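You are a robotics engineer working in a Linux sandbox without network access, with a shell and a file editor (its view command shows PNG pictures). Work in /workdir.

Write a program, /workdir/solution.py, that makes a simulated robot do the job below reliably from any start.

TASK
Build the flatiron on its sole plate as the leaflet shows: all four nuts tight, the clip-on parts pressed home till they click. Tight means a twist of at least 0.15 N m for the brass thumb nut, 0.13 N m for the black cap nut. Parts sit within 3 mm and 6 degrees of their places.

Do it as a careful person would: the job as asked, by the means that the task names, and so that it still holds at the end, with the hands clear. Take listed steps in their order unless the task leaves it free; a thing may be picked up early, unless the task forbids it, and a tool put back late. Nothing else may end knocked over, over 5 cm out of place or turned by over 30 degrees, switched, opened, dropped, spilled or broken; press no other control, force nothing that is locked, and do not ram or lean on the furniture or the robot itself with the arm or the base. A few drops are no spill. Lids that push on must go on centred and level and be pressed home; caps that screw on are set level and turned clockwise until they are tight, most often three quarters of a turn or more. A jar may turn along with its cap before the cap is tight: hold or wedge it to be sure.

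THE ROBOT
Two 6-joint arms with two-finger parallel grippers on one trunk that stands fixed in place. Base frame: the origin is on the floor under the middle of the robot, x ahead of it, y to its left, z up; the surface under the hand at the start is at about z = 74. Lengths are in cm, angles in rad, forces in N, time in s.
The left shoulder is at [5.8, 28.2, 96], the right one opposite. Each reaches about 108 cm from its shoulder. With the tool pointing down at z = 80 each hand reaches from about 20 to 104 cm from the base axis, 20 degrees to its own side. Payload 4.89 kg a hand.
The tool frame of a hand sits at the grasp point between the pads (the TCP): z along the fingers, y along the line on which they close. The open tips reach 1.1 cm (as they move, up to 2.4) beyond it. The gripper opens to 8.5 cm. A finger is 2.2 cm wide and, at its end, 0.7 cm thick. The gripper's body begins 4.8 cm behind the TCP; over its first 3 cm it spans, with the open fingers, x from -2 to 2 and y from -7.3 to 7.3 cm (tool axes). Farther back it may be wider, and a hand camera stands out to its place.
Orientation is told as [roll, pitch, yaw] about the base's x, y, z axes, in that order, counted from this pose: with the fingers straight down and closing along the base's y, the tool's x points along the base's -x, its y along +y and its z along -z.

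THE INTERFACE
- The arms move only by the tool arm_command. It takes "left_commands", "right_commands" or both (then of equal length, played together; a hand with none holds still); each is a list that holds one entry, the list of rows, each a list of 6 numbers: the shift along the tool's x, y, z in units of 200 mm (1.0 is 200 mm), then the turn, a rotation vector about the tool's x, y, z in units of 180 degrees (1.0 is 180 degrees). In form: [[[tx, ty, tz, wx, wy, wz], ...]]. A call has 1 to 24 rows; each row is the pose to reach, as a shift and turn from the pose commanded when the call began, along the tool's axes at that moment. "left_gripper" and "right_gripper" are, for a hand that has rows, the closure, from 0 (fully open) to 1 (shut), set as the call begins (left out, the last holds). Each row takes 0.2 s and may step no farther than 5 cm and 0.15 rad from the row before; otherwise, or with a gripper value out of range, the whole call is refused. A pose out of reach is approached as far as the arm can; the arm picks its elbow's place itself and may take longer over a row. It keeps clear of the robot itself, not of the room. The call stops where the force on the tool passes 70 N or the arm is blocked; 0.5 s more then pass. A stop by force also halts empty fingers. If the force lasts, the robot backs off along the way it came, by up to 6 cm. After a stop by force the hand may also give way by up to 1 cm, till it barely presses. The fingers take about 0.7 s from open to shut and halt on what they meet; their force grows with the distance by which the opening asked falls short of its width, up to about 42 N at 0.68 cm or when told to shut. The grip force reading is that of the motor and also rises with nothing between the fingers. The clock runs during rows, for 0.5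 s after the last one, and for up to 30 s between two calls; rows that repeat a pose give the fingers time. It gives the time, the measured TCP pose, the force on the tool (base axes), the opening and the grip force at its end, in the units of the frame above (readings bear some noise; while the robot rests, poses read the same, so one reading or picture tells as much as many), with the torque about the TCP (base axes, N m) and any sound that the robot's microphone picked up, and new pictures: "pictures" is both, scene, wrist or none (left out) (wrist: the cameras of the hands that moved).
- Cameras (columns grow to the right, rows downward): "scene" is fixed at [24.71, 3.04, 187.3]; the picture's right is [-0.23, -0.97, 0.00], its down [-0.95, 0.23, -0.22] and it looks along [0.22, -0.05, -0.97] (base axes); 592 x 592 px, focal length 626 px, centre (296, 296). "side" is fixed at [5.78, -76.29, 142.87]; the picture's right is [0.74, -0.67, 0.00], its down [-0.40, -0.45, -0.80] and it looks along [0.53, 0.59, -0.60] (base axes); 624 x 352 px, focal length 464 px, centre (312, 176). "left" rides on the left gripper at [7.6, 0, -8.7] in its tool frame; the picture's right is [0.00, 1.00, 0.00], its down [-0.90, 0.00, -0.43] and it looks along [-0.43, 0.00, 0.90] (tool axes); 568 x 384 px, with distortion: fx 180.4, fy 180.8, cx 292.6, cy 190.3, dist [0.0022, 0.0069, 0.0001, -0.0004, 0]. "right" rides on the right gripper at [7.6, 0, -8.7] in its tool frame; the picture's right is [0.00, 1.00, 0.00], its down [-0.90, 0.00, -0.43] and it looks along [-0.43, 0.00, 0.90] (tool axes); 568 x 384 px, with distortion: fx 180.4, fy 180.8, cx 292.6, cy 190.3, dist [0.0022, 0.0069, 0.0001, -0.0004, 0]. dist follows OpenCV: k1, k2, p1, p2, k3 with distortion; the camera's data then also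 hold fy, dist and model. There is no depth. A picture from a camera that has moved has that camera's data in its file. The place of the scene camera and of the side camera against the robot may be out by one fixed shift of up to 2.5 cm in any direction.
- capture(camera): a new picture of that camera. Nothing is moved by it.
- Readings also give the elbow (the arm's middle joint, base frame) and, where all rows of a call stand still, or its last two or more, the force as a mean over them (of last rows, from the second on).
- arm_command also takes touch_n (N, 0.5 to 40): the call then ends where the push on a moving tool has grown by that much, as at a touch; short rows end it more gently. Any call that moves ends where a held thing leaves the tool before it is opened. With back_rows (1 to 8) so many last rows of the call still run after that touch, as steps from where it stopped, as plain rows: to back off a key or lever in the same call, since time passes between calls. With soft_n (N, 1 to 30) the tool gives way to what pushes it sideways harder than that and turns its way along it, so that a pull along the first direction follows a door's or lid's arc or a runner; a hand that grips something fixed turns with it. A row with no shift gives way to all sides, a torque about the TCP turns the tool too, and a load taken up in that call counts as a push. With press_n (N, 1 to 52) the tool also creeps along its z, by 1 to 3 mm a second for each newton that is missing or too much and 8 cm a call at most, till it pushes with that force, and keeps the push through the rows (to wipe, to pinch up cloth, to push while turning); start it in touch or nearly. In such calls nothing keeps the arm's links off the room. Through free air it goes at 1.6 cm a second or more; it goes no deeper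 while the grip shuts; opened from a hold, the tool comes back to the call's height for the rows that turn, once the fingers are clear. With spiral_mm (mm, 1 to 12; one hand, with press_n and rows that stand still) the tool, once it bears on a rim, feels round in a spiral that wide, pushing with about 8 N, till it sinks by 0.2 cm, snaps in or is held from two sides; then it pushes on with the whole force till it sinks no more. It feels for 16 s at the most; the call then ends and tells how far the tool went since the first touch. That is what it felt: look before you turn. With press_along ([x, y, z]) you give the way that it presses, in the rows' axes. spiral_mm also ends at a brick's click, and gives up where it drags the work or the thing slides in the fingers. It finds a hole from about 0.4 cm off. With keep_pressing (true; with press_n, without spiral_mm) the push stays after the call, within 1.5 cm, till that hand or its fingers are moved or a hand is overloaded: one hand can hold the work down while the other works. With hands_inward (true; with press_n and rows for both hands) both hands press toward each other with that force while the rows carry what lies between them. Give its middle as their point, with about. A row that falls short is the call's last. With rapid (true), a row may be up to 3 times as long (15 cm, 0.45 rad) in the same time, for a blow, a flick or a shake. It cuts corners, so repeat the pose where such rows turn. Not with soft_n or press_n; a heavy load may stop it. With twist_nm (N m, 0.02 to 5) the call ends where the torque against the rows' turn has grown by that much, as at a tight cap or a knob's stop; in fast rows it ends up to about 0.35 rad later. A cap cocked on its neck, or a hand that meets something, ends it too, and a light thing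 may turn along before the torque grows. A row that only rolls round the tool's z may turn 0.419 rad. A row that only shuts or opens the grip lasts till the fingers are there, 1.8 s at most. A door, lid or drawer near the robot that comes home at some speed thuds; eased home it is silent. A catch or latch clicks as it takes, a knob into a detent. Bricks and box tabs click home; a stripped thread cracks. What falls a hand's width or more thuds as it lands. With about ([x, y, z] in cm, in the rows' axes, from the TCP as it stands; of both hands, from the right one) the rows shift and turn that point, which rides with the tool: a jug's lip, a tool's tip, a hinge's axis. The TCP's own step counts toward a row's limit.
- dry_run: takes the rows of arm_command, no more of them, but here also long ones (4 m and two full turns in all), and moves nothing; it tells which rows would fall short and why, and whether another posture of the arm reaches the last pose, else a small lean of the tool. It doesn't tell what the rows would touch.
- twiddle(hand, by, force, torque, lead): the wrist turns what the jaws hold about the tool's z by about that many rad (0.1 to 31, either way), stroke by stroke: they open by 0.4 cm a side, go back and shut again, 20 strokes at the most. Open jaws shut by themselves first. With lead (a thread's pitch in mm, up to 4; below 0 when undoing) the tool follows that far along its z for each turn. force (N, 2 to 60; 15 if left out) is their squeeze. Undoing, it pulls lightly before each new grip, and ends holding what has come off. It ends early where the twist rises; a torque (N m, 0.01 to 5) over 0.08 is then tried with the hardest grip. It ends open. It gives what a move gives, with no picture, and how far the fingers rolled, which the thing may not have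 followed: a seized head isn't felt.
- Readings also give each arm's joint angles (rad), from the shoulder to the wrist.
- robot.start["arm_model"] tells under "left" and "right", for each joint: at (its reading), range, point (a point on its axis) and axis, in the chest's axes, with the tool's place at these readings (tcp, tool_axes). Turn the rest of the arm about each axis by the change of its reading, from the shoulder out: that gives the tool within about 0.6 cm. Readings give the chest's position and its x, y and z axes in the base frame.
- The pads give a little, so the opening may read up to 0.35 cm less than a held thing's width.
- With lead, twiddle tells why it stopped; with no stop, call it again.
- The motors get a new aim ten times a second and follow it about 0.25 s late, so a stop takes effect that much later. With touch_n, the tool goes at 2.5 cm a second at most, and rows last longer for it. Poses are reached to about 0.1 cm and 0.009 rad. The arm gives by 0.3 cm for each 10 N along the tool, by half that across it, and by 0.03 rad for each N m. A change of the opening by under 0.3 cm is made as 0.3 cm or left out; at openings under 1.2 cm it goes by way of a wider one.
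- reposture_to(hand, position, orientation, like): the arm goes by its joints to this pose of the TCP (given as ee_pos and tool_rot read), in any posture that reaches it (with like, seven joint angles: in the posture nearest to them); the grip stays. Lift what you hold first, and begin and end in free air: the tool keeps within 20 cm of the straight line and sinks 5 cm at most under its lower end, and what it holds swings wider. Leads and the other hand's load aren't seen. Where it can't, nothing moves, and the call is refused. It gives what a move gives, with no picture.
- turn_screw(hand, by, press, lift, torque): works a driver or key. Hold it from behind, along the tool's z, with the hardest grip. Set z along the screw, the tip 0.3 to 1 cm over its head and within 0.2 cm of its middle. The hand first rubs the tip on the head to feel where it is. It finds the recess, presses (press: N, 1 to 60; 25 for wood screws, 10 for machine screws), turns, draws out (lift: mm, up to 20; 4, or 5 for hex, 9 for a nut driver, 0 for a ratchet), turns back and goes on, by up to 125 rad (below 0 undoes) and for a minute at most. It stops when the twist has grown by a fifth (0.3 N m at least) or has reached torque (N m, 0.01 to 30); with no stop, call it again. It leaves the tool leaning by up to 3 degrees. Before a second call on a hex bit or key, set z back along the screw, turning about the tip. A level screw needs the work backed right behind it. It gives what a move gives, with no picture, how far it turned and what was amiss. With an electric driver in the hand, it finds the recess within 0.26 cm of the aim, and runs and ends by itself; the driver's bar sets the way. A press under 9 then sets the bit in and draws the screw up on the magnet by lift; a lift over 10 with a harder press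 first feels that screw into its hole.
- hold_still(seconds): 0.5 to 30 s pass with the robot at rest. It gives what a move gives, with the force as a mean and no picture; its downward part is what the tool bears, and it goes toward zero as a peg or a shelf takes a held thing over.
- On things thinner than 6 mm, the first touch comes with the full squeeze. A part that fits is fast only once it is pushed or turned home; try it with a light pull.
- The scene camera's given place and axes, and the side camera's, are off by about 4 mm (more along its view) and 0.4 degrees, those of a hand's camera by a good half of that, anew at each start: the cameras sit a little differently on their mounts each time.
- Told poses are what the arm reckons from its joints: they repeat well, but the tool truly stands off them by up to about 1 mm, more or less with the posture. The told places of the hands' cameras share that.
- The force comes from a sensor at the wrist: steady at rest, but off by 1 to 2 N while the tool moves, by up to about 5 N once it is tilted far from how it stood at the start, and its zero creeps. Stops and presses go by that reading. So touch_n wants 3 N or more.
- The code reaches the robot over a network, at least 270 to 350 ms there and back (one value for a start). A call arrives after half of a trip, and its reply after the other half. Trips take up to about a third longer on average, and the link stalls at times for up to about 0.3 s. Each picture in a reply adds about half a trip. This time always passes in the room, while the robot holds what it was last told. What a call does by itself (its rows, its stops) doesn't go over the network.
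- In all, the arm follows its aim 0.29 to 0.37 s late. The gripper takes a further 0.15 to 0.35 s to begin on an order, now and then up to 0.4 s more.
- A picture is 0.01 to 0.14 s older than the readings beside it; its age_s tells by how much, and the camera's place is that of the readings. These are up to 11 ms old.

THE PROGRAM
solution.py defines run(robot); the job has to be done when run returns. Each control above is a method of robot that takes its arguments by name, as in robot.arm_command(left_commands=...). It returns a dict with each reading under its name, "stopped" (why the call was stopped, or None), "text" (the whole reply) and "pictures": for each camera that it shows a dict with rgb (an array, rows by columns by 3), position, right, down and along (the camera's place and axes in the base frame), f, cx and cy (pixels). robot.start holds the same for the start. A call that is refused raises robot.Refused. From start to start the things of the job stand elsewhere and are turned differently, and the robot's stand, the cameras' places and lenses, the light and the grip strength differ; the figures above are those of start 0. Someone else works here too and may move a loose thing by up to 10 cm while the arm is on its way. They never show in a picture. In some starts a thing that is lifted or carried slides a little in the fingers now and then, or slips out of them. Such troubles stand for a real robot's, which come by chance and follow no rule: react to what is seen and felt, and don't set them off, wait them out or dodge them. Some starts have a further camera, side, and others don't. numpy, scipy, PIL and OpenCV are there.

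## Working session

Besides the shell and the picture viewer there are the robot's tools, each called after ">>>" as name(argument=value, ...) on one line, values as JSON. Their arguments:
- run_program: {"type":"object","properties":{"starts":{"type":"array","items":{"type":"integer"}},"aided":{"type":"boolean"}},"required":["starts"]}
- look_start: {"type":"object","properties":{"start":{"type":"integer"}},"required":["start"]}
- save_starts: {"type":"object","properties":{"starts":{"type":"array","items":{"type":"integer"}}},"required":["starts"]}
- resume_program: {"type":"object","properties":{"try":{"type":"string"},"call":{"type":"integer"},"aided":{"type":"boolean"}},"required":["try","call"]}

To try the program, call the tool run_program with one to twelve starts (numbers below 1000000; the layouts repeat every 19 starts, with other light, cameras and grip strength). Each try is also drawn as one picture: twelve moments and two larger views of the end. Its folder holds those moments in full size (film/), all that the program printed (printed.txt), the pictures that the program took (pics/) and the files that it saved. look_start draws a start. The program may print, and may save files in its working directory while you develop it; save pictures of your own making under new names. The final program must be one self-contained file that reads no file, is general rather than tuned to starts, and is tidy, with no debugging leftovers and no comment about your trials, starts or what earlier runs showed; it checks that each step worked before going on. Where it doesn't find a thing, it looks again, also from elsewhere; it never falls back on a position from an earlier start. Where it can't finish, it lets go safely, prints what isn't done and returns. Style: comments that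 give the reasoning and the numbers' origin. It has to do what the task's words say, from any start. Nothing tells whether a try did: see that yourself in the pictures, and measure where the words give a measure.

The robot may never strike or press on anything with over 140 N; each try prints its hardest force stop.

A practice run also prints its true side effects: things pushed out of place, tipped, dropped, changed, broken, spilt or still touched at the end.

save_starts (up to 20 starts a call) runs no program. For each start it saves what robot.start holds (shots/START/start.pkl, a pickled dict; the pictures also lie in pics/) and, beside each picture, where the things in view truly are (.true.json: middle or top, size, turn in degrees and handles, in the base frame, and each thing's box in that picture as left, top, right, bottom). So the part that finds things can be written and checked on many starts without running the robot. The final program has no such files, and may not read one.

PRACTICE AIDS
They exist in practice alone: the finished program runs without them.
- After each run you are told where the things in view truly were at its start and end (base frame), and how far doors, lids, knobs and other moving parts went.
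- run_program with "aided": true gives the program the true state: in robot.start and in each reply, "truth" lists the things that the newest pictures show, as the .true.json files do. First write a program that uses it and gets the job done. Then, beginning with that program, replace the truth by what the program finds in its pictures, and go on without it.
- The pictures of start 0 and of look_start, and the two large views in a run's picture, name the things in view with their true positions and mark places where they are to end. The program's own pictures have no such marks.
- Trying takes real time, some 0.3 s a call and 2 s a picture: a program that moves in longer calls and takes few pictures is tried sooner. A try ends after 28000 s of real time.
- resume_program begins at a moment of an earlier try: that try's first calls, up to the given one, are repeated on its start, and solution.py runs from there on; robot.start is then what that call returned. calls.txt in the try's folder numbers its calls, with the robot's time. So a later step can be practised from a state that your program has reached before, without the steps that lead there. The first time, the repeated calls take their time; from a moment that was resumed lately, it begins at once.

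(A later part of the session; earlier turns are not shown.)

```bash
cd /workdir; cat src/a_geo.py src/b_parts.py
```

```text
import copy
import functools
import itertools

import cv2
import numpy as np
from scipy.spatial import ConvexHull
from scipy.spatial.transform import Rotation

# ----------------------------------------------------------------------------
# Poses (4 x 4 matrices, cm and rad)
# ----------------------------------------------------------------------------

EX, EY, EZ = np.eye(3)
PI = np.pi
inv = np.linalg.inv
norm = np.linalg.norm


def unit(v):
    return v / np.maximum(norm(v, axis=-1, keepdims=True), 1e-9)


def pose(at=(0, 0, 0), turn=(0, 0, 0)):
    """A pose from a place and a rotation vector or matrix."""
    T = np.eye(4)
    turn = np.asarray(turn, float)
    T[:3, :3] = turn if turn.ndim == 2 else cv2.Rodrigues(turn)[0]
    T[:3, 3] = at
    return T


def turned(x=0.0, y=0.0, z=0.0):
    return pose(turn=(x, y, z))


def rotvec(T):
    return Rotation.from_matrix(T[:3, :3]).as_rotvec()


def carry(T, points):
    return np.asarray(points, float) @ T[:3, :3].T + T[:3, 3]


def shifted(T, by):
    """T moved along the base axes."""
    return pose(by) @ T


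def gap(A, B):
    """Distance and angle between two poses."""
    return norm(A[:3, 3] - B[:3, 3]), norm(rotvec(inv(A) @ B))


def between(A, B, s):
    T = A @ pose(turn=s * rotvec(inv(A) @ B))
    T[:3, 3] = (1 - s) * A[:3, 3] + s * B[:3, 3]
    return T


def heading(v):
    return np.arctan2(v[1], v[0])


def wrapped(angle):
    return (angle + PI) % (2 * PI) - PI


# ----------------------------------------------------------------------------
# Shapes: unions of convex pieces, with flat marks such as holes
# ----------------------------------------------------------------------------

def box(x, y, z, bevel=0.0):
    """Corners of a box given by three ranges; a bevel stands in for rounded edges."""
    lo, hi = np.array([x, y, z], float).T
    signs = np.array(list(itertools.product((-1, 1), repeat=3)))
    half = (hi - lo) / 2
    if bevel:
        return np.vstack([(lo + hi) / 2 + signs * (half - bevel * (1 - e)) for e in np.eye(3)])
    return (lo + hi) / 2 + signs * half


def ring(radius, z, x=0.0, y=0.0, sides=24):
    a = (np.arange(sides) + 0.5) * 2 * PI / sides
    return np.c_[x + radius * np.cos(a), y + radius * np.sin(a), np.full(sides, z)]


def lathe(profile, x=0.0, y=0.0, sides=24):
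    """Corners of a body of revolution from its (radius, height) pairs."""
    return np.vstack([ring(r, z, x, y, sides) for r, z in profile])


def iron_outline(rear, bend, tip, half, z, power=2.0, corner=0.5, nose=0.2):
    """The outline that all plates share: parallel from the heel to the bend, then curving to the nose."""
    u = np.linspace(0, 1, 11)
    x = np.r_[rear, rear + corner, bend + (tip - bend) * u]
    y = np.r_[half - corner, half, half - (half - nose) * u ** power]
    return np.c_[np.r_[x, x], np.r_[y, -y], np.full(2 * len(x), z)]


class Shape:
    """Holds the faces of convex pieces and sample points along their edges and marks.

    A mark is (loop of points, normal of the face that bears it, sign): the sign is -1 where the
    inside is darker than the face and 1 where it is lighter.
    """

    def __init__(self, pieces, marks=(), creases=True):
        self.pieces = pieces
        self.corners = np.vstack(pieces)
        self.planes, volumes, edges, first = [], [], [], 0
        for points in pieces:
            hull = ConvexHull(points)
            faces = hull.equations
            volumes.append(hull.volume)
            self.planes.append(faces[np.unique(faces.round(5), axis=0, return_index=True)[1]])
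            for i, (simplex, neighbours) in enumerate(zip(hull.simplices, hull.neighbors)):
                for k, j in enumerate(neighbours):
                    bend = faces[i, :3] @ faces[j, :3]
                    if j > i and bend < 0.99999:
                        a, b = np.delete(simplex, k) + first
                        n1, n2 = faces[i, :3], faces[j, :3]
                        edges.append((a, b, n1, n2, n1 + n2, creases and bend < 0.5, 0))
            first += len(points)
        for loop, normal, sign in marks:
            middle = loop.mean(0)
            for k in range(len(loop)):
                nxt = (k + 1) % len(loop)
                outward = (loop[k] + loop[nxt]) / 2 - middle
                edges.append((first + k, first + nxt, normal, normal, outward, True, sign))
            first += len(loop)
        self.vertices = np.vstack(list(pieces) + [m[0] for m in marks])
        a, b, n1, n2, outward, sharp, sign = map(np.array, zip(*edges))
        length = norm(self.vertices[b] - self.vertices[a], axis=1)
        spacing = 0.1 + 0.06 * np.ptp(self.corners, axis=0).max() ** 0.6
        count = np.maximum(1, np.round(length / spacing)).astype(int)
        e = np.repeat(np.arange(len(a)), count)
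        s = np.concatenate([(np.arange(n) + 0.5) / n for n in count])[:, None]
        self.ends = a[e], b[e], s  #DEV
        self.points = self.vertices[a[e]] * (1 - s) + self.vertices[b[e]] * s
        self.steps = (self.vertices[b[e]] - self.vertices[a[e]]) / count[e, None]
        self.n1, self.n2, self.outward = n1[e], n2[e], outward[e]
        self.sharp, self.sign = sharp[e], sign[e]
        self.middle = (self.corners.min(0) + self.corners.max(0)) / 2
        self.radius = norm(self.corners - self.middle, axis=1).max()
        self.centroid = np.average([p.mean(0) for p in pieces], axis=0, weights=volumes)

    def cloud(self):
        """Points on the edges and faces, about 0.3 cm apart."""
        cloud = [self.corners, self.points]
        for points, faces in zip(self.pieces, self.planes):
            ticks = [np.linspace(a, b, int((b - a) / 0.3) + 2) for a, b in zip(points.min(0), points.max(0))]
            grid = np.stack(np.meshgrid(*ticks), -1).reshape(-1, 3)
            height = grid @ faces[:, :3].T + faces[:, 3]
            near = np.abs(height.max(1)) < 0.15
            cloud.append(grid[near] - faces[height[near].argmax(1), :3] * height[near].max(1, keepdims=True))
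        cloud = np.vstack(cloud)
        return cloud[np.unique(np.round(cloud / 0.2), axis=0, return_index=True)[1]]

    def distance(self, points):
        """Distance from the surface, below 0 inside (a little short of the truth off the edges)."""
        return np.min([(points @ f[:, :3].T + f[:, 3]).max(1) for f in self.planes], axis=0)

    def hides(self, points, eye, margin=-0.02):
        """Whether the shape, grown by the margin, lies between each point and the eye."""
        hidden = np.zeros(len(points), bool)
        for f in self.planes:
            here = points @ f[:, :3].T + f[:, 3] - margin
            there = f[:, :3] @ eye + f[:, 3] - margin
            cross = here / np.where(np.abs(here - there) < 1e-9, 1e-9, here - there)
            enter = np.where(here > 0, np.where(there > 0, 2, cross), 0).max(1)
            leave = np.where((here <= 0) & (there > 0), cross, 1).min(1)
            hidden |= enter < leave
        return hidden

    def seen_from(self, eye):
        """Indices of the samples that show from the eye, and which of them lie on the outline."""
        ray = eye - self.points
        f1, f2 = (ray * self.n1).sum(1) > 0, (ray * self.n2).sum(1) > 0
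        i = np.flatnonzero((f1 != f2) | (f1 & self.sharp))
        if len(self.planes) > 1:
            i = i[~self.hides(self.points[i], eye)]
        return i, f1[i] != f2[i]

# ----------------------------------------------------------------------------
# The kit. Sizes in cm, measured in close pictures of the hand cameras. Each part has its origin
# in its bottom face, with x toward the iron's nose and z up once it is assembled.
# ----------------------------------------------------------------------------

TABLE_TOP = 74.0
BOARD_TOP = 74.87
SOLE_TOP = 75.6
STUD = 4.4  # the studs stand this far before and behind the spindle, which is the iron's origin


def hole(radius, z, x=0.0, y=0.0, facing=1, sign=-1):
    return ring(radius, z, x, y, 12), facing * EZ, sign


def plate(rear, bend, tip, half, thickness):
    return np.vstack([iron_outline(rear, bend, tip, half, z) for z in (0, thickness)])


def stud_holes(radius, z):
    return [hole(radius, z, x) for x in (-STUD, STUD)]


# Ways to lie on a level surface.
UPRIGHT = np.eye(4)
UPSIDE_DOWN = turned(x=PI)
X_UP = turned(y=-PI / 2)
Y_UP = turned(x=PI / 2)
Y_DOWN = turned(x=-PI / 2)


class Grip:
    """Two opposite faces to pinch: the point midway, the axis across them and their distance.

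    tips is the height of the finger tips on the part while it is fitted from above, chosen to clear
    what is round its seat; a grip without it serves only to turn the part over or set it aside.
    """

    def __init__(self, middle, across, width, tips=None):
        self.middle, self.across, self.width, self.tips = np.array(middle, float), across, width, tips


class Kind:
    """One kind of part.

    paints: the colour's name for each piece of the shape (the last one holds for the rest)
    rests:  the ways in which it may lie
    spin:   how often it looks the same in a turn about its z (0 for a round part)
    """

    def __init__(self, name, shape, paints, grips=(), rests=(UPRIGHT,), spin=1):
        self.name, self.shape, self.paints, self.grips, self.rests, self.spin = name, shape, paints, grips, rests, spin
        self.large = shape.radius > 5
        self.two_faced = any(rest is UPSIDE_DOWN for rest in rests)
        self.twins = [turned(z=a) for a in np.linspace(0, 2 * PI, spin or 12, endpoint=False)]


# The steel sides of the sole mirror the board, so only its top face serves for fitting.
SOLE = Kind('sole plate', Shape([plate(-8.7, -4.0, 11.3, 5.0, -0.02)]), ['steel'])
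# The plates are held where their sides are still parallel, just behind their centre of gravity.
HEATER = Kind(
    'heating element', Shape([plate(-7.6, -2.1, 7.6, 3, 0.4)], stud_holes(0.43, 0.4)), ['copper'],
    [Grip((x, 0, 0.2), EY, 6, -0.4) for x in (-2.4, -4.5)])
INSULATOR = Kind('insulating plate', HEATER.shape, ['cream'], HEATER.grips)
PRESSURE_PLATE = Kind(
    'pressure plate',
    Shape([plate(-7.6, -2.1, 7.6, 3, 0.6), box((-3.57, -0.43), (-2.87, -1.43), (0.5, 1.2))], stud_holes(0.43, 0.6)),
    ['iron'], [Grip((x, 0, 0.3), EY, 6, 0.13) for x in (-2.4, -4.5)])
# The pockets on the pressure plate have walls of 0.6 cm, so the fingers stay above that.
BRASS_NUT = Kind(
    'brass nut', Shape([lathe([(1.08, 0), (1.08, 1.1)])], [hole(0.42, 1.1), hole(0.42, 0, facing=-1)]), ['brass'],
    [Grip((0, 0, 0.55), EY, 2.16, 0.35), Grip((0, 0, 0.55), EZ, 1.1)], (UPRIGHT, X_UP), spin=0)
TERMINAL = Kind(
    'terminal block',
    Shape([box((-0.55, 0.55), (-1.7, 1.7), (0, 1.4))], [hole(0.3, 1.42, y=y) for y in (-0.85, 0.85)]), ['china'],
    [Grip((0, 0, 0.7), EY, 3.4, 0.72), Grip((0, 0, 0.7), EX, 1.1), Grip((0, 0, 0.7), EZ, 1.4)],
    (X_UP, UPRIGHT, UPSIDE_DOWN), spin=2)
# The fuse lies along its x, about its origin.
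FUSE = Kind(
    'fuse', Shape([carry(X_UP, lathe([(0.36, -1.28), (0.44, -1.2), (0.44, 1.2), (0.36, 1.28)]))]), ['green'],
    [Grip((0, 0, 0), EY, 0.88, -0.2)], spin=2)
THERMOSTAT = Kind(
    'thermostat',
    Shape([box((-1.275, 1.275), (-0.86, 0.86), (0, 1.36)), lathe([(0.275, 1.3), (0.275, 3.8)], sides=12)]),
    ['blue', 'brass'], [Grip((0, 0, 0.68), EX, 2.55, 0.72), Grip((0, 0, 0.68), EY, 1.72)], (Y_UP, X_UP, UPRIGHT),
    spin=2)
# Only ahead of its middle and near its top is the cover narrow enough for the gripper.
COVER = Kind(
    'cover',
    Shape([np.vstack([iron_outline(-8.6, -3.54, 11.0, 4.82, 0), iron_outline(-8.4, -3.65, 10.18, 4.21, 3.5)])],
          stud_holes(0.28, 3.5) + [hole(0.43, 3.5)]), ['steel'], [Grip((2, 0, 2.9), EY, 7.95, 2.3)])
DECK = Kind(
    'deck',
    Shape([plate(-8, -0.15, 9.4, 3, 0.7)],
          stud_holes(0.28, 0.7) + [hole(0.43, 0.7), hole(0.28, 0.7, -7), hole(0.28, 0.7, 6.8)]), ['cream'],
    [Grip((x, 0, 0.35), EY, 6, 0.13) for x in (-1.0, -3.0)])
CAP_NUT = Kind(
    'cap nut', Shape([lathe([(0.92, 0), (0.92, 1.15), (0.8, 1.42), (0.5, 1.58)])], [hole(0.26, 0, facing=-1)]),
    ['black'], [Grip((0, 0, 0.65), EY, 1.84, 0.3)], (UPRIGHT, UPSIDE_DOWN, X_UP), spin=0)
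# Ten white dots grow clockwise from the dial's x axis; the leaflet has the smallest toward the nose.
DIAL = Kind(
    'dial',
    Shape([lathe([(1.96, 0), (1.96, 1.3)])],
          [hole(0.1 + k / 60, 1.3, 1.25 * np.cos(0.56 * k), -1.25 * np.sin(0.56 * k), sign=1) for k in range(10)]),
    ['dotted'], [Grip((0, 0, 0.65), turned(z=k * PI / 6)[:3, 1], 3.92, 0.3) for k in range(6)],
    (UPRIGHT, UPSIDE_DOWN, X_UP))
HANDLE = Kind(
    'handle',
    Shape([box((-4.67, 4.87), (-1.29, 1.29), (4.27, 5.97), 0.3),  # grip
           box((-7.68, 7.56), (-1.15, 1.15), (4.0, 5.45), 0.22),  # bar
           box((-7.7, -6.2), (-1.38, 1.38), (0, 4.55), 0.15),  # legs
           box((6.1, 7.5), (-0.97, 0.97), (0, 5), 0.15),
           box((-9.3, -7.5), (-1.18, 1.18), (0, 0.75)),  # foot, and its tab for the heel rest
           box((-8.81, -8.33), (-0.65, 0.65), (0.5, 1.96))]
          + [lathe([(0.29, 5), (0.29, 6.15)], x, sides=12) for x in (-6.6, 6.5)]  # pegs above and below
          + [lathe([(0.29, -0.6), (0.29, 0.5)], x, sides=12) for x in (-7, 6.8)], creases=False),
    ['orange', 'cream'],
    [Grip((x, 0, 5.1), EY, 2.58, 4.1) for x in (-0.9, 1.4)] + [Grip((x, 0, 4.98), EZ, 1.97) for x in (-3.4, 3.6)],
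    (Y_UP, Y_DOWN, UPRIGHT))
LAMP = Kind(
    'lamp', Shape([lathe([(0.66, 0), (0.66, 0.95), (0.49, 1.36)])], [hole(0.32, 0, facing=-1)]), ['red'],
    [Grip((0, 0, 0.6), EY, 1.32, 0.22)], (UPRIGHT, X_UP, UPSIDE_DOWN), spin=0)
HEEL_REST = Kind(
    'heel rest',
    Shape([box((-0.7, 0.7), (-2.7, 2.7), (0, 3.6))],
          [(np.array([[x, y, 0] for x, y in ((-0.28, -0.8), (0.28, -0.8), (0.28, 0.8), (-0.28, 0.8))]), -EZ, -1)]),
    ['black'], [Grip((0, 0, 1.8), EY, 5.4, 1.0), Grip((0, 0, 1.8), EX, 1.4), Grip((0, 0, 1.8), EZ, 3.6)],
    (X_UP, UPRIGHT, UPSIDE_DOWN), spin=2)
# The cord guard lies on its cone, which is 0.13 rad steep.
CORD_GUARD = Kind(
    'cord guard', Shape([lathe([(0.8, 0), (0.8, 1.29), (0.5, 3.6)])], [hole(0.32, 0, facing=-1)]), ['slate'],
    [Grip((0, 0, 0.85), EY, 1.6, 0.25), Grip((0, 0, 1.8), EZ, 3.6)],
    (turned(y=-PI / 2 - 0.13), UPRIGHT, UPSIDE_DOWN), spin=0)

# The board, with its origin in the middle of its top face and its long side along y. On it are two
# rails for the plates, two for the deck, a cradle for the fuse, two sockets for the handle, two
# small pegs and the six posts that keep the sole plate in place.
BOARD = Kind('board', Shape([box((-17, 17), (-43, 43), (-0.02, 0))]), ['wood'])
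POSTS = [lathe([(0.65, 0), (0.65, 0.7)], x, y, 12)
         for x, y in ((7.2, 6.45), (4.05, 10.1), (-0.95, 10.1), (-4.15, 6.45), (4.9, -6.1), (-1.8, -6.05))]
SOCKETS = [lathe([(0.9, 0), (0.9, 0.75)], -11.5, y, 12) for y in (-22.25, -36.1)]
FITTINGS = Shape(
    [box((-14.3, 13.5), (y - 0.45, y + 0.45), (0, 0.93)) for y in (26.05, 36.15)]
    + [box((-4.2, -0.2), (y - 0.45, y + 0.45), (0, 0.93)) for y in (-22.2, -33.2)]
    + [box((-11.2, -9.8), (2.3, 3.6), (0, 0.85)), box((12.25, 12.75), (-14.7, -13.4), (0, 1.2))]
    + [lathe([(0.25, 0), (0.25, 0.8)], 12.5, -8.55, 6)] + SOCKETS + POSTS)
# The red posts look like the lamp, the sockets like brass nuts, and the white label like the terminal block.
DECOYS = {LAMP: Shape(POSTS), BRASS_NUT: Shape(SOCKETS), TERMINAL: Shape([box((-17, -15.5), (-8, 8), (0, 0.05))])}
# The table ends 4 cm short of the board; its edge and the floor beyond are left out of a first search.
BEYOND = Shape([box((-60, -20.6), (-70, 70), (-0.9, -0.85))])
SOLE_ON_BOARD = pose((1.45, 0.85, SOLE_TOP - BOARD_TOP), (0, 0, -PI / 2))
STUDS = Kind('studs', Shape([lathe([(0.23, 0), (0.23, 5.2)], x, sides=8) for x in (-STUD, STUD)]), ['steel'])

# The leaflet is an A3 sheet that leans back by 27 degrees; its origin is in the middle of its foot.
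LEAFLET = Kind('leaflet', Shape(
    [np.array([(x, y, z) for x, z in ((0, 0), (13.5, 26.5), (15, 0)) for y in (-21.5, 21.5)])]), ['china'])
```

```bash
cd /workdir; cat src/c_view.py
```

```text
# ----------------------------------------------------------------------------
# Pictures, and fitting shapes to their edges
# ----------------------------------------------------------------------------

# Brightness and two colour differences. Colour counts double, as shadows change it less.
CHANNELS = np.array([[1 / 3, 1 / 3, 1 / 3], [2, -2, 0], [1, 1, -2]], np.float32)


# Colours are told as the logarithms of brightness, red over green and green over blue, each less
# that of the board's wood in the same picture, which takes out exposure and cast. For each paint:
# its top faces, its side faces, and the spread about them.
TONES = np.array([[1 / 3, 1 / 3, 1 / 3], [1, -1, 0], [0, 1, -1]], np.float32)
PAINTS = {
    'wood': ((0, 0, 0), (-0.5, 0, 0), (0.3, 0.04, 0.06)),
    'copper': ((0.0, 0.045, 0.16), (-0.3, 0.03, 0.12), (0.3, 0.03, 0.055)),
    'brass': ((-0.15, 0.05, 0.58), (-0.75, 0.18, 0.75), (0.42, 0.08, 0.17)),
    'black': ((-0.75, -0.21, -0.36), (-1.1, -0.1, -0.22), (0.23, 0.05, 0.06)),
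    'dotted': ((-0.75, -0.21, -0.36), (-1.1, -0.1, -0.22), (0.27, 0.05, 0.06)),
    'iron': ((-0.16, -0.21, -0.34), (-0.5, -0.18, -0.3), (0.16, 0.04, 0.05)),
    'slate': ((0, -0.23, -0.38), (-0.35, -0.21, -0.34), (0.16, 0.03, 0.04)),
    'steel': ((0.28, -0.21, -0.33), (0.5, -0.21, -0.33), (0.13, 0.035, 0.045)),
    'cream': ((0.56, -0.2, -0.28), (0.12, -0.165, -0.24), (0.14, 0.035, 0.05)),
    'china': ((0.72, -0.22, -0.33), (0.1, -0.15, -0.26), (0.11, 0.035, 0.05)),
    'orange': ((0, 0.36, 0.31), (-0.3, 0.36, 0.35), (0.2, 0.07, 0.12)),
    'red': ((-0.28, 0.9, -0.24), (-0.65, 0.85, -0.05), (0.25, 0.2, 0.11)),
    'green': ((-0.07, -0.76, 0), (-0.45, -0.72, 0.06), (0.25, 0.14, 0.08)),
    'blue': ((-0.16, -0.49, -0.74), (-0.6, -0.36, -0.66), (0.2, 0.08, 0.1)),
}
PATTERNS = {'copper': 9, 'dotted': 5}  # pixels of zigzag or white dot that have to be bridged


def lookup(image, uv):
    """The image's values at pixel positions given in an array of any shape."""
    size = uv.shape[:-1] + image.shape[2:]
    if not uv.size:
        return np.zeros(size)
    grid = uv.reshape(-1, uv.shape[-2], 2).astype(np.float32)
    return cv2.remap(image, grid, None, cv2.INTER_LINEAR, borderMode=cv2.BORDER_REPLICATE).reshape(size)


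@functools.cache
def straightened(size, focal, centre, lens):
    """For each pixel, where a camera without distortion would show it."""
    K = np.array([[focal[0], 0, centre[0]], [0, focal[1], centre[1]], [0, 0, 1]])
    pixels = np.indices(size, np.float32)[::-1].reshape(2, -1).T
    return cv2.undistortPoints(pixels[:, None], K, np.array(lens), P=K).reshape(*size, 2)


class View:
    """A picture with its camera's pose. `screens` are (shape, pose) pairs that may hide things."""

    def __init__(self, picture, camera, screens=()):
        self.rgb = np.asarray(picture['rgb'], np.float32)
        self.focal = np.array([picture['f'], picture.get('fy', picture['f'])])
        self.centre = np.array([picture['cx'], picture['cy']]) - 0.5
        self.lens = picture.get('dist', np.zeros(5))
        self.camera = camera
        self.screens = list(screens)
        self.tones = np.log(self.rgb + 8) @ TONES.T
        self.wood = self.find_wood()
        self.likenesses = {}

    def find_wood(self):
        """The board's tone: the commonest one among the pixels of a brownish hue."""
        tones = cv2.resize(self.tones, None, fx=0.2, fy=0.2, interpolation=cv2.INTER_AREA).reshape(-1, 3)
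        wood = np.array([4.55, 0.26, 0.41], np.float32)
        for reach in (0.16, 0.08, 0.06):
            near = (norm(tones[:, 1:] - wood[1:], axis=1) < reach) & (tones[:, 0] > 3.6)
            if near.sum() > 20:
                wood = np.median(tones[near], axis=0)
        return wood

    def behind(self, screens):
        """The same picture with more screens."""
        view = copy.copy(self)
        view.screens = self.screens + list(screens)
        return view

    def likeness(self, *paints):
        """A picture of how well each pixel goes with any of the paints, from 0 to 1."""
        for paint in set(paints) - set(self.likenesses):
            top, side, spread = np.array(PAINTS[paint], np.float32)
            misfits = (np.square(self.tones - (self.wood + tone)) @ spread ** -2 for tone in (top, side))
            like = np.maximum(*(w / (1 + m / 8) ** 2 for w, m in zip((1, 0.6), misfits)))
            self.likenesses[paint] = cv2.morphologyEx(like, cv2.MORPH_CLOSE, np.ones((PATTERNS.get(paint, 1),) * 2))
        return functools.reduce(np.maximum, (self.likenesses[paint] for paint in paints))

    @property
    def eye(self):
        return self.camera[:3, 3]

    def project(self, points):
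        q = (points - self.eye) @ self.camera[:3, :3]
        xy = q[..., :2] / np.maximum(q[..., 2:], 0.1)
        x, y = np.clip(xy[..., 0], -2, 2), np.clip(xy[..., 1], -2, 2)
        k1, k2, p1, p2, _ = self.lens
        r2 = np.minimum(x * x + y * y, 4)  # the lens model holds only within the picture
        skew = np.stack([2 * p1 * x * y + p2 * (r2 + 2 * x * x), p1 * (r2 + 2 * y * y) + 2 * p2 * x * y], -1)
        return (xy * (1 + k1 * r2 + k2 * r2 * r2)[..., None] + skew) * self.focal + self.centre

    def uncovered(self, shapes, grown=3):
        """A mask that is 0 where the screens and these further (shape, pose) pairs show."""
        mask = np.ones(self.rgb.shape[:2], np.float32)
        for shape, T in self.screens + list(shapes):
            for points in shape.pieces:
                points = carry(inv(self.camera) @ T, points)
                depth = points[:, 2]
                if depth.min() < 3:  # cut off what lies behind the camera
                    a, b = np.nonzero((depth < 3)[:, None] & (depth >= 3))
                    s = ((3 - depth[a]) / (depth[b] - depth[a]))[:, None]
                    points = np.vstack([points[depth >= 3], points[a] * (1 - s) + points[b] * s])
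                if len(points):
                    pixels = points[:, :2] / points[:, 2:] * self.focal + self.centre
                    cv2.fillConvexPoly(mask, cv2.convexHull(np.rint(pixels).astype(np.int32)), 0)
        mask = lookup(mask, straightened(mask.shape, *map(tuple, (self.focal, self.centre, self.lens))))
        return cv2.erode(mask, np.ones((grown, grown)))

    def sees(self, points, border=3):
        uv = self.project(points)
        ok = ((uv > border) & (uv < np.array(self.rgb.shape[1::-1]) - 1 - border)).all(1)
        for shape, T in self.screens:
            if ok.any():
                back = inv(T)
                ok[ok] = ~shape.hides(carry(back, points[ok]), carry(back, self.eye), 0.08)
        return ok


class Edges:
    """For each sample of a shape that shows in the views, the edge strength across it (half-pixel steps)."""

    def __init__(self, kind, T, views, reach):
        span = np.arange(-2 * reach - 4, 2 * reach + 5) / 2
        found = zip(*(self.read(kind, T, view, span) for view in views))
        self.index, self.outline, self.points, self.slope, self.length, profile, like = map(np.concatenate, found)
        change = profile[:, 4:] + profile[:, 3:-1] - profile[:, 1:-3] - profile[:, :-4]
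        level = profile[:, :, 0].mean(1, keepdims=True) + 20
        sign = kind.shape.sign[self.index, None]
        e = np.where(sign == 0, norm(change, axis=2), np.maximum(-sign * change[..., 0], 0)) / level / 2
        lo, mid, hi = e[:, :-2], e[:, 1:-1], e[:, 2:]
        self.offsets = span[3:-3] + 0.25 * np.clip((hi - lo) / np.maximum(2 * mid - lo - hi, 1e-6), -1, 1)
        # Grain and the board's figure stay below a contrast of about 0.12.
        self.clear = mid ** 2 / (mid ** 2 + 0.12 ** 2) * (mid >= lo) * (mid > hi)
        # An outline counts fully only with the part's own colour 1.5 pixels inside it.
        self.clear *= np.where(self.outline[:, None], np.minimum(0.25 + 1.8 * like[:, :-6], 1), 1)
        self.appeal = self.clear * mid ** 0.3

    @staticmethod
    def read(kind, T, view, span):
        """Index, outline flag, place, pixels outward per cm of shift, length and profiles of the samples."""
        shape = kind.shape
        i, outline = shape.seen_from(carry(inv(T), view.eye))
        points = carry(T, shape.points[i])
        ok = view.sees(points)
        i, outline, points = i[ok], outline[ok], points[ok]
        uv = view.project(points[:, None] + 0.01 * np.eye(4, 3, -1))
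        slope = (uv[:, 1:] - uv[:, :1]) / 0.01
        along = np.einsum('ij,ijk->ik', shape.steps[i] @ T[:3, :3].T, slope)
        length = np.minimum(norm(along, axis=1), 4.0)
        along = unit(along)
        across = along[:, ::-1] * [1, -1]
        slope = np.einsum('ijk,ik->ij', slope, across)
        side = np.where((slope * (shape.outward[i] @ T[:3, :3].T)).sum(1) < 0, -1, 1)[:, None]
        line = uv[:, :1] + span[:, None] * (side * across)[:, None]
        profile = lookup(view.rgb, line + np.multiply.outer([-1, 0, 1], along)[:, :, None]).mean(0) @ CHANNELS.T
        return i, outline, points, side * slope, length, profile, lookup(view.likeness(*kind.paints), line)

    def nearest(self, width, expected=0.0):
        """Offset (pixels) and clearness (0 to 1) of the best edge near where each sample is expected."""
        miss = (self.offsets - np.reshape(expected, (-1, 1))) / width
        best = np.argmax(self.appeal / (1 + miss ** 2), axis=1)
        rows = np.arange(len(best))
        return self.offsets[rows, best], self.clear[rows, best]

    def support(self):
        """How well the picture bears out each sample, from 0 to 1."""
        return (self.clear * np.exp(-(self.offsets / 0.9) ** 2)).max(1)

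    def motion(self, centre, axes):
        """Pixels outward for each turn about the axes through the centre, and for each shift along them."""
        return np.c_[np.cross(self.points - centre, self.slope) @ axes, self.slope @ axes]


# How far a fit may move a pose: three turns (rad), then three shifts (cm).
FREE = (0.5, 0.5, 0.5, 1, 1, 1)
FLAT = (1e-4, 1e-4, 0.5, 1, 1, 0.2)
LEVEL = (1e-4, 1e-4, 0.5, 1, 1, 1e-3)


def nudged(T, centre, axes, step):
    return pose(centre + axes @ step[3:], axes @ step[:3]) @ pose(-centre) @ T


def trust(miss, width):
    """Weight of a pixel of edge; stray edges get next to none."""
    return 1 / (1 + (2 * miss / width) ** 2) ** 2


def fit(kind, T, views, slack=FREE, reaches=(6, 3, 2), axes=np.eye(3)):
    """Moves the pose until the shape's edges lie on those in the views, searching ever closer."""
    stiffness = np.diag(1 / np.square(slack))
    moved = np.zeros(6)
    for reach in reaches:
        edges = Edges(kind, T, views, reach)
        centre = carry(T, kind.shape.middle)
        J = edges.motion(centre, axes)
        step = np.zeros(6)
        for width in reach * np.array([0.9, 0.65, 0.45]):
            offset, clear = edges.nearest(width, J @ step)
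            weight = clear * edges.length * trust(offset - J @ step, width) / width
            step = np.linalg.solve(J.T @ (J * weight[:, None]) + stiffness, J.T @ (weight * offset) - stiffness @ moved)
        T = nudged(T, centre, axes, step)
        moved += step
    return T


def slide(kind, T, views, far, reach=10):
    """Tries a grid of shifts and small turns and gives the pose under which most edges are met, and their share."""
    edges = Edges(kind, T, views, reach)
    if not edges.outline.any():
        return T, 0.0
    centre = carry(T, kind.shape.middle)
    some = slice(None, None, len(edges.index) // 150 + 1)
    shifts = np.linspace(-far, far, 9)
    turns = (-0.1, -0.05, 0, 0.05, 0.1) if kind.large else (0,)
    lifts = (-0.5, -0.25, 0, 0.25, 0.5) if len(views) > 1 else (0,)
    steps = np.stack(np.meshgrid(0, 0, turns, shifts, shifts, lifts), -1).reshape(-1, 6)
    near = cv2.dilate(edges.clear[some], np.ones((1, 3)))
    near = np.pad(cv2.blur(near, (3, 1)), ((0, 0), (1, 1)))
    columns = np.rint(2 * edges.motion(centre, np.eye(3))[some] @ steps.T).astype(int) + near.shape[1] // 2
    length = edges.length[some]
    met = length @ np.take_along_axis(near, np.clip(columns, 0, near.shape[1] - 1), 1) / length.sum()
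    return nudged(T, centre, np.eye(3), steps[met.argmax()]), met.max()


def agreement(kind, T, views):
    """The share of the outline that the views bear out; holes and creases add to it or take from it."""
    edges = Edges(kind, T, views, 2)
    support, outline = edges.support(), edges.outline
    marks = kind.shape.sign[edges.index] != 0
    gain = np.where(outline, support, np.where(marks, support - 0.35, 0.5 * (support - 0.2)))
    return gain @ edges.length / (edges.length[outline].sum() + 3)
```

```bash
cd /workdir; cat src/d_find.py
```

```text
# ----------------------------------------------------------------------------
# Finding parts: silhouettes on a chart of colour likeness first, then edges
# ----------------------------------------------------------------------------

class Thing:
    """A part where it was last seen."""

    def __init__(self, kind, T, score=1.0):
        self.kind, self.T, self.score = kind, T, score

    @property
    def centre(self):
        return carry(self.T, self.kind.shape.middle)

    @property
    def cloud(self):
        return carry(self.T, self.kind.shape.cloud)

    @property
    def screen(self):
        return self.kind.shape, self.T


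class Ground:
    """The heights of what a part may rest on, in cells of 0.25 cm."""

    def __init__(self, board, things=()):
        self.board = board
        self.heights = np.full((480, 640), TABLE_TOP, np.float32)
        pieces = [carry(board, p) for p in BOARD.shape.pieces + FITTINGS.pieces]
        for points in pieces:
            outline = cv2.convexHull(self.cells(points)[:, ::-1].astype(np.int32))
            cv2.fillConvexPoly(self.heights, outline, float(points[:, 2].max()))
        self.heights[:4 * 18] = 81  # the beam that bears the robot's arms
        if things:
            cloud = np.vstack([thing.cloud for thing in things])
            np.maximum.at(self.heights, tuple(self.cells(cloud).T), cloud[:, 2])
            self.heights = cv2.morphologyEx(self.heights, cv2.MORPH_CLOSE, np.ones((3, 3)))
        self.widened = {0: self.heights}

    def cells(self, points):
        return np.clip(np.rint(points[..., :2] * 4 + (0, 320)).astype(int), 0, (479, 639))

    def under(self, points, margin=0):
        """The greatest height within a margin of each point."""
        if margin not in self.widened:
            disc = cv2.getStructuringElement(cv2.MORPH_ELLIPSE, (int(8 * margin) + 1,) * 2)
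            self.widened[margin] = cv2.dilate(self.heights, disc)
        cells = self.cells(points)
        return self.widened[margin][cells[..., 0], cells[..., 1]]

    def overlap(self, points, margin=0):
        """How far the points would have to be lifted to be clear; below 0 if they are."""
        return (self.under(points, margin) - points[:, 2]).max()

    def headroom(self, points):
        """The lift that lets the points pass safely, also over a part 3.5 cm high that someone has moved."""
        return max(self.overlap(points, 2.0) + 1.5, BOARD_TOP + 4.2 - points[:, 2].min())

    def settle(self, shape, T, tips=(0.05, 0.1, 0.17, 0.25, 0.35, 0.48, 0.6)):
        """The pose in which the part comes to rest here: tipped whichever way lets its weight sink lowest."""
        turns = [(0, 0, 0)] + [(t * np.cos(a), t * np.sin(a), 0) for t in tips for a in np.arange(12) * PI / 6]
        turns = Rotation.from_rotvec(turns).as_matrix()
        centre = carry(T, shape.centroid)
        points = carry(T, shape.points[::len(shape.points) // 250 + 1]) - centre
        points = points @ turns.transpose(0, 2, 1) + centre
        lifts = (self.under(points) - points[..., 2]).max(1)
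        best = np.argmin(lifts + 0.1 * np.arccos(np.minimum(turns[:, 2, 2], 1)))
        return pose(centre + lifts[best] * EZ, turns[best]) @ pose(-centre) @ T


def chart_step(kind):
    return 0.4 if kind.large else 0.2


@functools.cache
def silhouettes(kind, rest):
    """For each heading of a part lying in that way: its turn, and per paint a kernel that weighs the
    silhouette against a rim about it."""
    shape, step, lying = kind.shape, chart_step(kind), kind.rests[rest]
    half = int(shape.radius / step) + 5
    standing = abs(lying[2, 2]) > 0.5
    count = 36 if kind.large else 24 if shape.radius > 1.5 else 12
    if standing:
        count = 1 if kind.spin == 0 or kind is DIAL else count // kind.spin
    found = []
    for k in range(count):
        turn = turned(z=k * 2 * PI / count / (max(kind.spin, 1) if standing else 1)) @ lying
        owner = np.zeros((8 * half + 4,) * 2, np.uint8)
        pieces = [carry(turn, points - shape.middle) for points in shape.pieces]
        for n in np.argsort([points[:, 2].max() for points in pieces]):
            cells = 4 * (pieces[n][:, 1::-1] / step + half) + 1.5
            cv2.fillConvexPoly(owner, cv2.convexHull(np.rint(cells).astype(np.int32)), min(int(n) + 1, len(kind.paints)))
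        masks = [cv2.resize(np.float32(owner == n + 1), (2 * half + 1,) * 2, interpolation=cv2.INTER_AREA)
                 for n in range(len(kind.paints))]
        kernels = []
        for mask in masks:
            rim = cv2.dilate(mask, cv2.getStructuringElement(cv2.MORPH_ELLIPSE, (7, 7))) - mask
            kernels.append((mask / mask.sum() - rim / rim.sum()) / len(masks))
        found.append((turn, kernels))
    return found


def standing_out(view, paint, board):
    """The likeness to a paint, less what the bare board or the table round it has anyway."""
    like = view.likeness(paint)
    grid = np.mgrid[-19.5:20:1.5, -46.5:47:1.5, 0:1].reshape(3, -1).T
    beyond = np.maximum(np.abs(grid[:, 0]) - 17, np.abs(grid[:, 1]) - 43)
    levels = []
    for points in (grid[beyond < 0], grid[beyond > 1.5]):
        points = carry(board, points)
        points = points[view.sees(points)]
        levels.append(np.median(lookup(like, view.project(points))) if len(points) > 5 else 0)
    off_board = view.uncovered([(BOARD.shape, board)], grown=1)
    return like - np.float32(levels[0] + (levels[1] - levels[0]) * off_board)


class Charts:
    """Lays the views' likeness to a kind's paints out flat, at the height of its top, and matches silhouettes."""

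    def __init__(self, kind, views, board, known):
        self.kind, self.views = kind, views
        self.free = [np.pad(view.uncovered(known)[1:-1, 1:-1], 1) for view in views]
        self.images = [[standing_out(view, paint, board) for paint in kind.paints] for view in views]

    def matches(self, rest, centre, half):
        """The cells about a centre, and one by one each silhouette's turn and its match at those cells."""
        kind, step = self.kind, chart_step(self.kind)
        border = len(silhouettes(kind, rest)[0][1][0]) // 2
        ticks = [c + step * np.arange(-n, n + 1) for c, n in zip(centre, np.int32(np.divide(half, step)) + border)]
        z = BOARD_TOP + max(np.ptp(carry(kind.rests[rest], kind.shape.corners)[:, 2]), 1.4) - 0.4
        cells = np.stack(np.meshgrid(*ticks, z, indexing='ij'), -1)[:, :, 0]
        total, weight = np.zeros((len(kind.paints), *cells.shape[:2]), np.float32), np.zeros(cells.shape[:2], np.float32)
        for view, free, images in zip(self.views, self.free, self.images):
            # Steep views count most, as they depend least on the height.
            height = view.eye[2] - z
            near = tuple(slice(*np.searchsorted(t, (e - 1.2 * height, e + 1.2 * height))) for t, e in zip(ticks, view.eye))
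            uv = view.project(cells[near])
            seen = lookup(free, uv) * (height ** 2 / np.square(cells[near] - view.eye).sum(-1)) ** 2
            total[:, *near] += [seen * lookup(image, uv) for image in images]
            weight[near] += seen
        charts = total / np.maximum(weight, 0.25)
        inner = (slice(border, -border),) * 2
        return cells[inner], ((turn, sum(cv2.filter2D(c, -1, k) for c, k in zip(charts, kernels))[inner])
                              for turn, kernels in silhouettes(kind, rest))

    def peaks(self, centre, half, count):
        """The places where some silhouette matches best, each with how well."""
        best = 0
        for rest in range(len(self.kind.rests)):
            cells, matches = self.matches(rest, centre, half)
            best = functools.reduce(np.maximum, (match for _, match in matches), best)
        places = []
        while len(places) < count and best.max() > 0.06:
            place = cells[np.unravel_index(best.argmax(), best.shape)][:2]
            places.append((place, best.max()))
            best[norm(cells[..., :2] - place, axis=2) < min(self.kind.shape.radius + 0.6, 4)] = 0
        return places


def nearest_views(views, point, count=3):
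    showing = [view for view in views if view.sees(point[None], 10)[0]] or views
    return sorted(showing, key=lambda view: norm(view.eye - point))[:count]


def about_middle(kind, T, turn):
    return T @ pose(kind.shape.middle) @ turn @ pose(-kind.shape.middle)


def dial_turned(T, views):
    """The dial's pose turned so that its dots lie on the white ones seen, and how clearly they show."""
    angles = np.arange(180) * PI / 90
    circle = carry(T, np.c_[1.25 * np.cos(angles), 1.25 * np.sin(angles), np.full(180, 1.3)])
    if not any((view.eye - circle[0]) @ T[:3, 2] > 0 for view in views):
        return T, 0.0
    light = sum(lookup(view.tones[..., 0], view.project(circle)) * view.sees(circle) for view in views) / len(views)
    dots = sum(np.abs(wrapped(angles + 0.56 * k)) < (0.1 + k / 60) / 1.25 for k in range(10))
    match = [np.roll(dots - dots.mean(), k) @ light / dots.sum() for k in range(180)]
    return T @ turned(z=angles[np.argmax(match)]), max(match)


def identify(charts, place, ground, known, guesses=()):
    """The part's best pose near a place. One view gives no height, so then it keeps to the ground."""
    kind, views = charts.kind, nearest_views(charts.views, np.r_[place, SOLE_TOP])
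    stereo = len(views) > 1
    starts = []
    for rest in range(len(kind.rests)):
        cells, matches = charts.matches(rest, place, (1.7, 1.7) if kind.large else (0.7, 0.7))
        # The silhouette of a squat part says little about its heading, so all are tried.
        for turn, match in sorted(matches, key=lambda m: -m[1].max())[:4 if kind.shape.radius > 1.3 else 12]:
            T = pose(cells[np.unravel_index(match.argmax(), match.shape)]) @ turn @ pose(-kind.shape.middle)
            starts.append(ground.settle(kind.shape, T))
            if gap(T, starts[-1])[1] > 0.15:
                starts.append(ground.settle(kind.shape, T, tips=()))
    tall = [(shape, T) for shape, T in known
            if shape in (COVER.shape, HANDLE.shape, PRESSURE_PLATE.shape, DECK.shape, HEATER.shape)
            and norm(T[:2, 3] - place) < 18]
    views = [view.behind(tall) for view in views]
    slack = FREE if stereo else (0.05, 0.05, 0.5, 1, 1, 0.01)
    slid = sorted((slide(kind, T, views, 0.8 if kind.large else 0.5) for T in starts), key=lambda s: -s[1])

    def best_of(poses, reaches):
        poses = [fit(kind, T, views, slack, reaches) for T in poses]
        return max((Thing(kind, T, agreement(kind, T, views)) for T in poses), key=lambda thing: thing.score)

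    T = best_of([T for T, _ in slid[:6]] + list(guesses), (5, 3, 2)).T
    # Turned over, a part may have much the same silhouette: only holes, screws or dots tell.
    twins = [T, about_middle(kind, T, UPSIDE_DOWN)] if kind.two_faced else [T]
    if kind is DIAL:
        top, clear = max((dial_turned(T, views) for T in twins), key=lambda found: found[1])
        twins = [top] if clear > 0.1 else [min(twins, key=lambda T: T[2, 2])]
    return trued(best_of(twins, (3, 2)), views, ground)


def trued(thing, views, ground):
    """The thing laid exactly level, unless the views tell of a tilt. A round part gets its x as far up as it goes."""
    kind, T = thing.kind, thing.T
    if kind.spin == 0:
        T = T @ turned(z=heading(T[2]))
    if kind is FUSE:
        T = T @ turned(x=np.arctan2(-T[2, 1], T[2, 2]))
    up = max((T[:3, :3] @ (rest @ twin)[2, :3] for rest in kind.rests for twin in kind.twins), key=lambda v: v[2])
    level = nudged(T, thing.centre, np.eye(3), np.r_[unit(np.cross(up, EZ)) * np.arccos(min(up[2], 1)), 0, 0, 0])
    level = fit(kind, level, views, FLAT, (3, 2))
    score = agreement(kind, level, views)
    thing = Thing(kind, level, score) if up[2] > 0.96 and score > 0.92 * thing.score else Thing(kind, T, thing.score)
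    thing.T = shifted(thing.T, max(0, ground.under(thing.cloud).min() - thing.cloud[:, 2].min()) * EZ)
    return thing


def locate(kind, views, centre, half, ground, known, count):
    """Candidates for a part within half (x, y) of a centre, best first. Known things are left out."""
    charts = Charts(kind, views, ground.board, known)
    places = charts.peaks(centre, half, count)
    found = [(identify(charts, place, ground, known), match) for k, (place, match) in enumerate(places)
             if match > 0.45 * places[0][1] or k < count - 2]
    return [thing for thing, match in sorted(found, key=lambda f: -f[0].score * f[1] ** 0.5)]


def find_all(kinds, views, centre, half, ground, known, mistakes=()):
    """One thing for each entry of kinds, as far as they show.

    Large parts go first, and clear cases before doubtful ones; what is found no longer counts for
    the rest, so that no nut is found in the dial and no terminal block in the handle. Decoys, and
    places where a part was sought in vain, are left out until all else has failed.
    """
    things, known = [], list(known)
    for large, least in itertools.product((True, False), (0.6, 0.35, 0.25)):
        for kind in dict.fromkeys(kinds):
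            wanted = kinds.count(kind) - sum(thing.kind is kind for thing in things)
            if kind.large == large and wanted:
                wary = least > 0.3
                shunned = [(shape, ground.board) for shape in (BEYOND, DECOYS.get(kind)) if shape]
                shunned += [thing.screen for thing in mistakes if thing.kind is kind]
                for thing in locate(kind, views, centre, half, ground, known + shunned * wary, wanted + 3)[:wanted]:
                    if thing.score > least:
                        things.append(thing)
                        known.append(thing.screen)
    return things


def find_sheet(views, images, corner, across, up, xs, ys):
    """The place and heading at which a flat rectangle's rim is brightest inside against outside, or None."""
    size = norm(across), norm(up)
    u, v = np.mgrid[-1.5:size[0] + 2:1.5, -1.5:size[1] + 2:1.5].reshape(2, -1) - 0.01
    depth = np.minimum(np.minimum(u, size[0] - u), np.minimum(v, size[1] - v))
    points = corner + np.outer(u, unit(across)) + np.outer(v, unit(up))
    bands = points[(depth > 0.7) & (depth < 3)][::3], points[depth < -0.7][::3]
    places = np.stack(np.meshgrid(xs, ys, 0), -1).reshape(-1, 1, 3)
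    free = [np.pad(view.uncovered([], 9)[1:-1, 1:-1], 1) for view in views]
    layers = [np.dstack([image * mask, mask]) for image, mask in zip(images, free)]

    def brightness(points):
        total = sum(lookup(layer, view.project(points)) for view, layer in zip(views, layers))
        return (total[..., 0] / np.maximum(total[..., 1], 1)).mean(1)

    best, found = 0.1, None
    for yaw in np.arange(-0.24, 0.25, 0.06):
        inside, outside = (brightness(places + carry(turned(z=yaw), band)) for band in bands)
        match = inside - outside
        if match.max() > best:
            best, found = match.max(), pose(places[match.argmax(), 0], (0, 0, yaw))
    return found


def find_board(views):
    images = [view.likeness('wood') for view in views]
    T = find_sheet(views, images, np.array([-17, -43, BOARD_TOP]), 34 * EX, 86 * EY, range(40, 85), range(-30, 31, 2))
    return None if T is None else fit(BOARD, shifted(T, BOARD_TOP * EZ), views, LEVEL, (8, 5, 3, 2))


def find_leaflet(views, board):
    """The leaflet is the patch of thin dark lines behind the board. Unseen, it is taken to stand close by."""
    images = []
    for view in views:
        lines = cv2.morphologyEx(view.tones[..., 0].copy(), cv2.MORPH_BLACKHAT, np.ones((5, 5)))
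        lines *= view.uncovered([(BOARD.shape, shifted(board, (2.5, 0, 0)))], 9)
        images.append(cv2.morphologyEx(np.minimum(lines / 0.15, 1) ** 2, cv2.MORPH_CLOSE, np.ones((15, 15))))
    T = find_sheet(views, images, np.array([0.4, -20.5, TABLE_TOP + 0.8]), 41 * EY, np.array([12.7, 0, 25]),
                   board[0, 3] + np.arange(17, 36), board[1, 3] + np.arange(-30, 31, 2))
    return shifted(board, (20, 0, TABLE_TOP - BOARD_TOP)) if T is None else shifted(T, TABLE_TOP * EZ)
```

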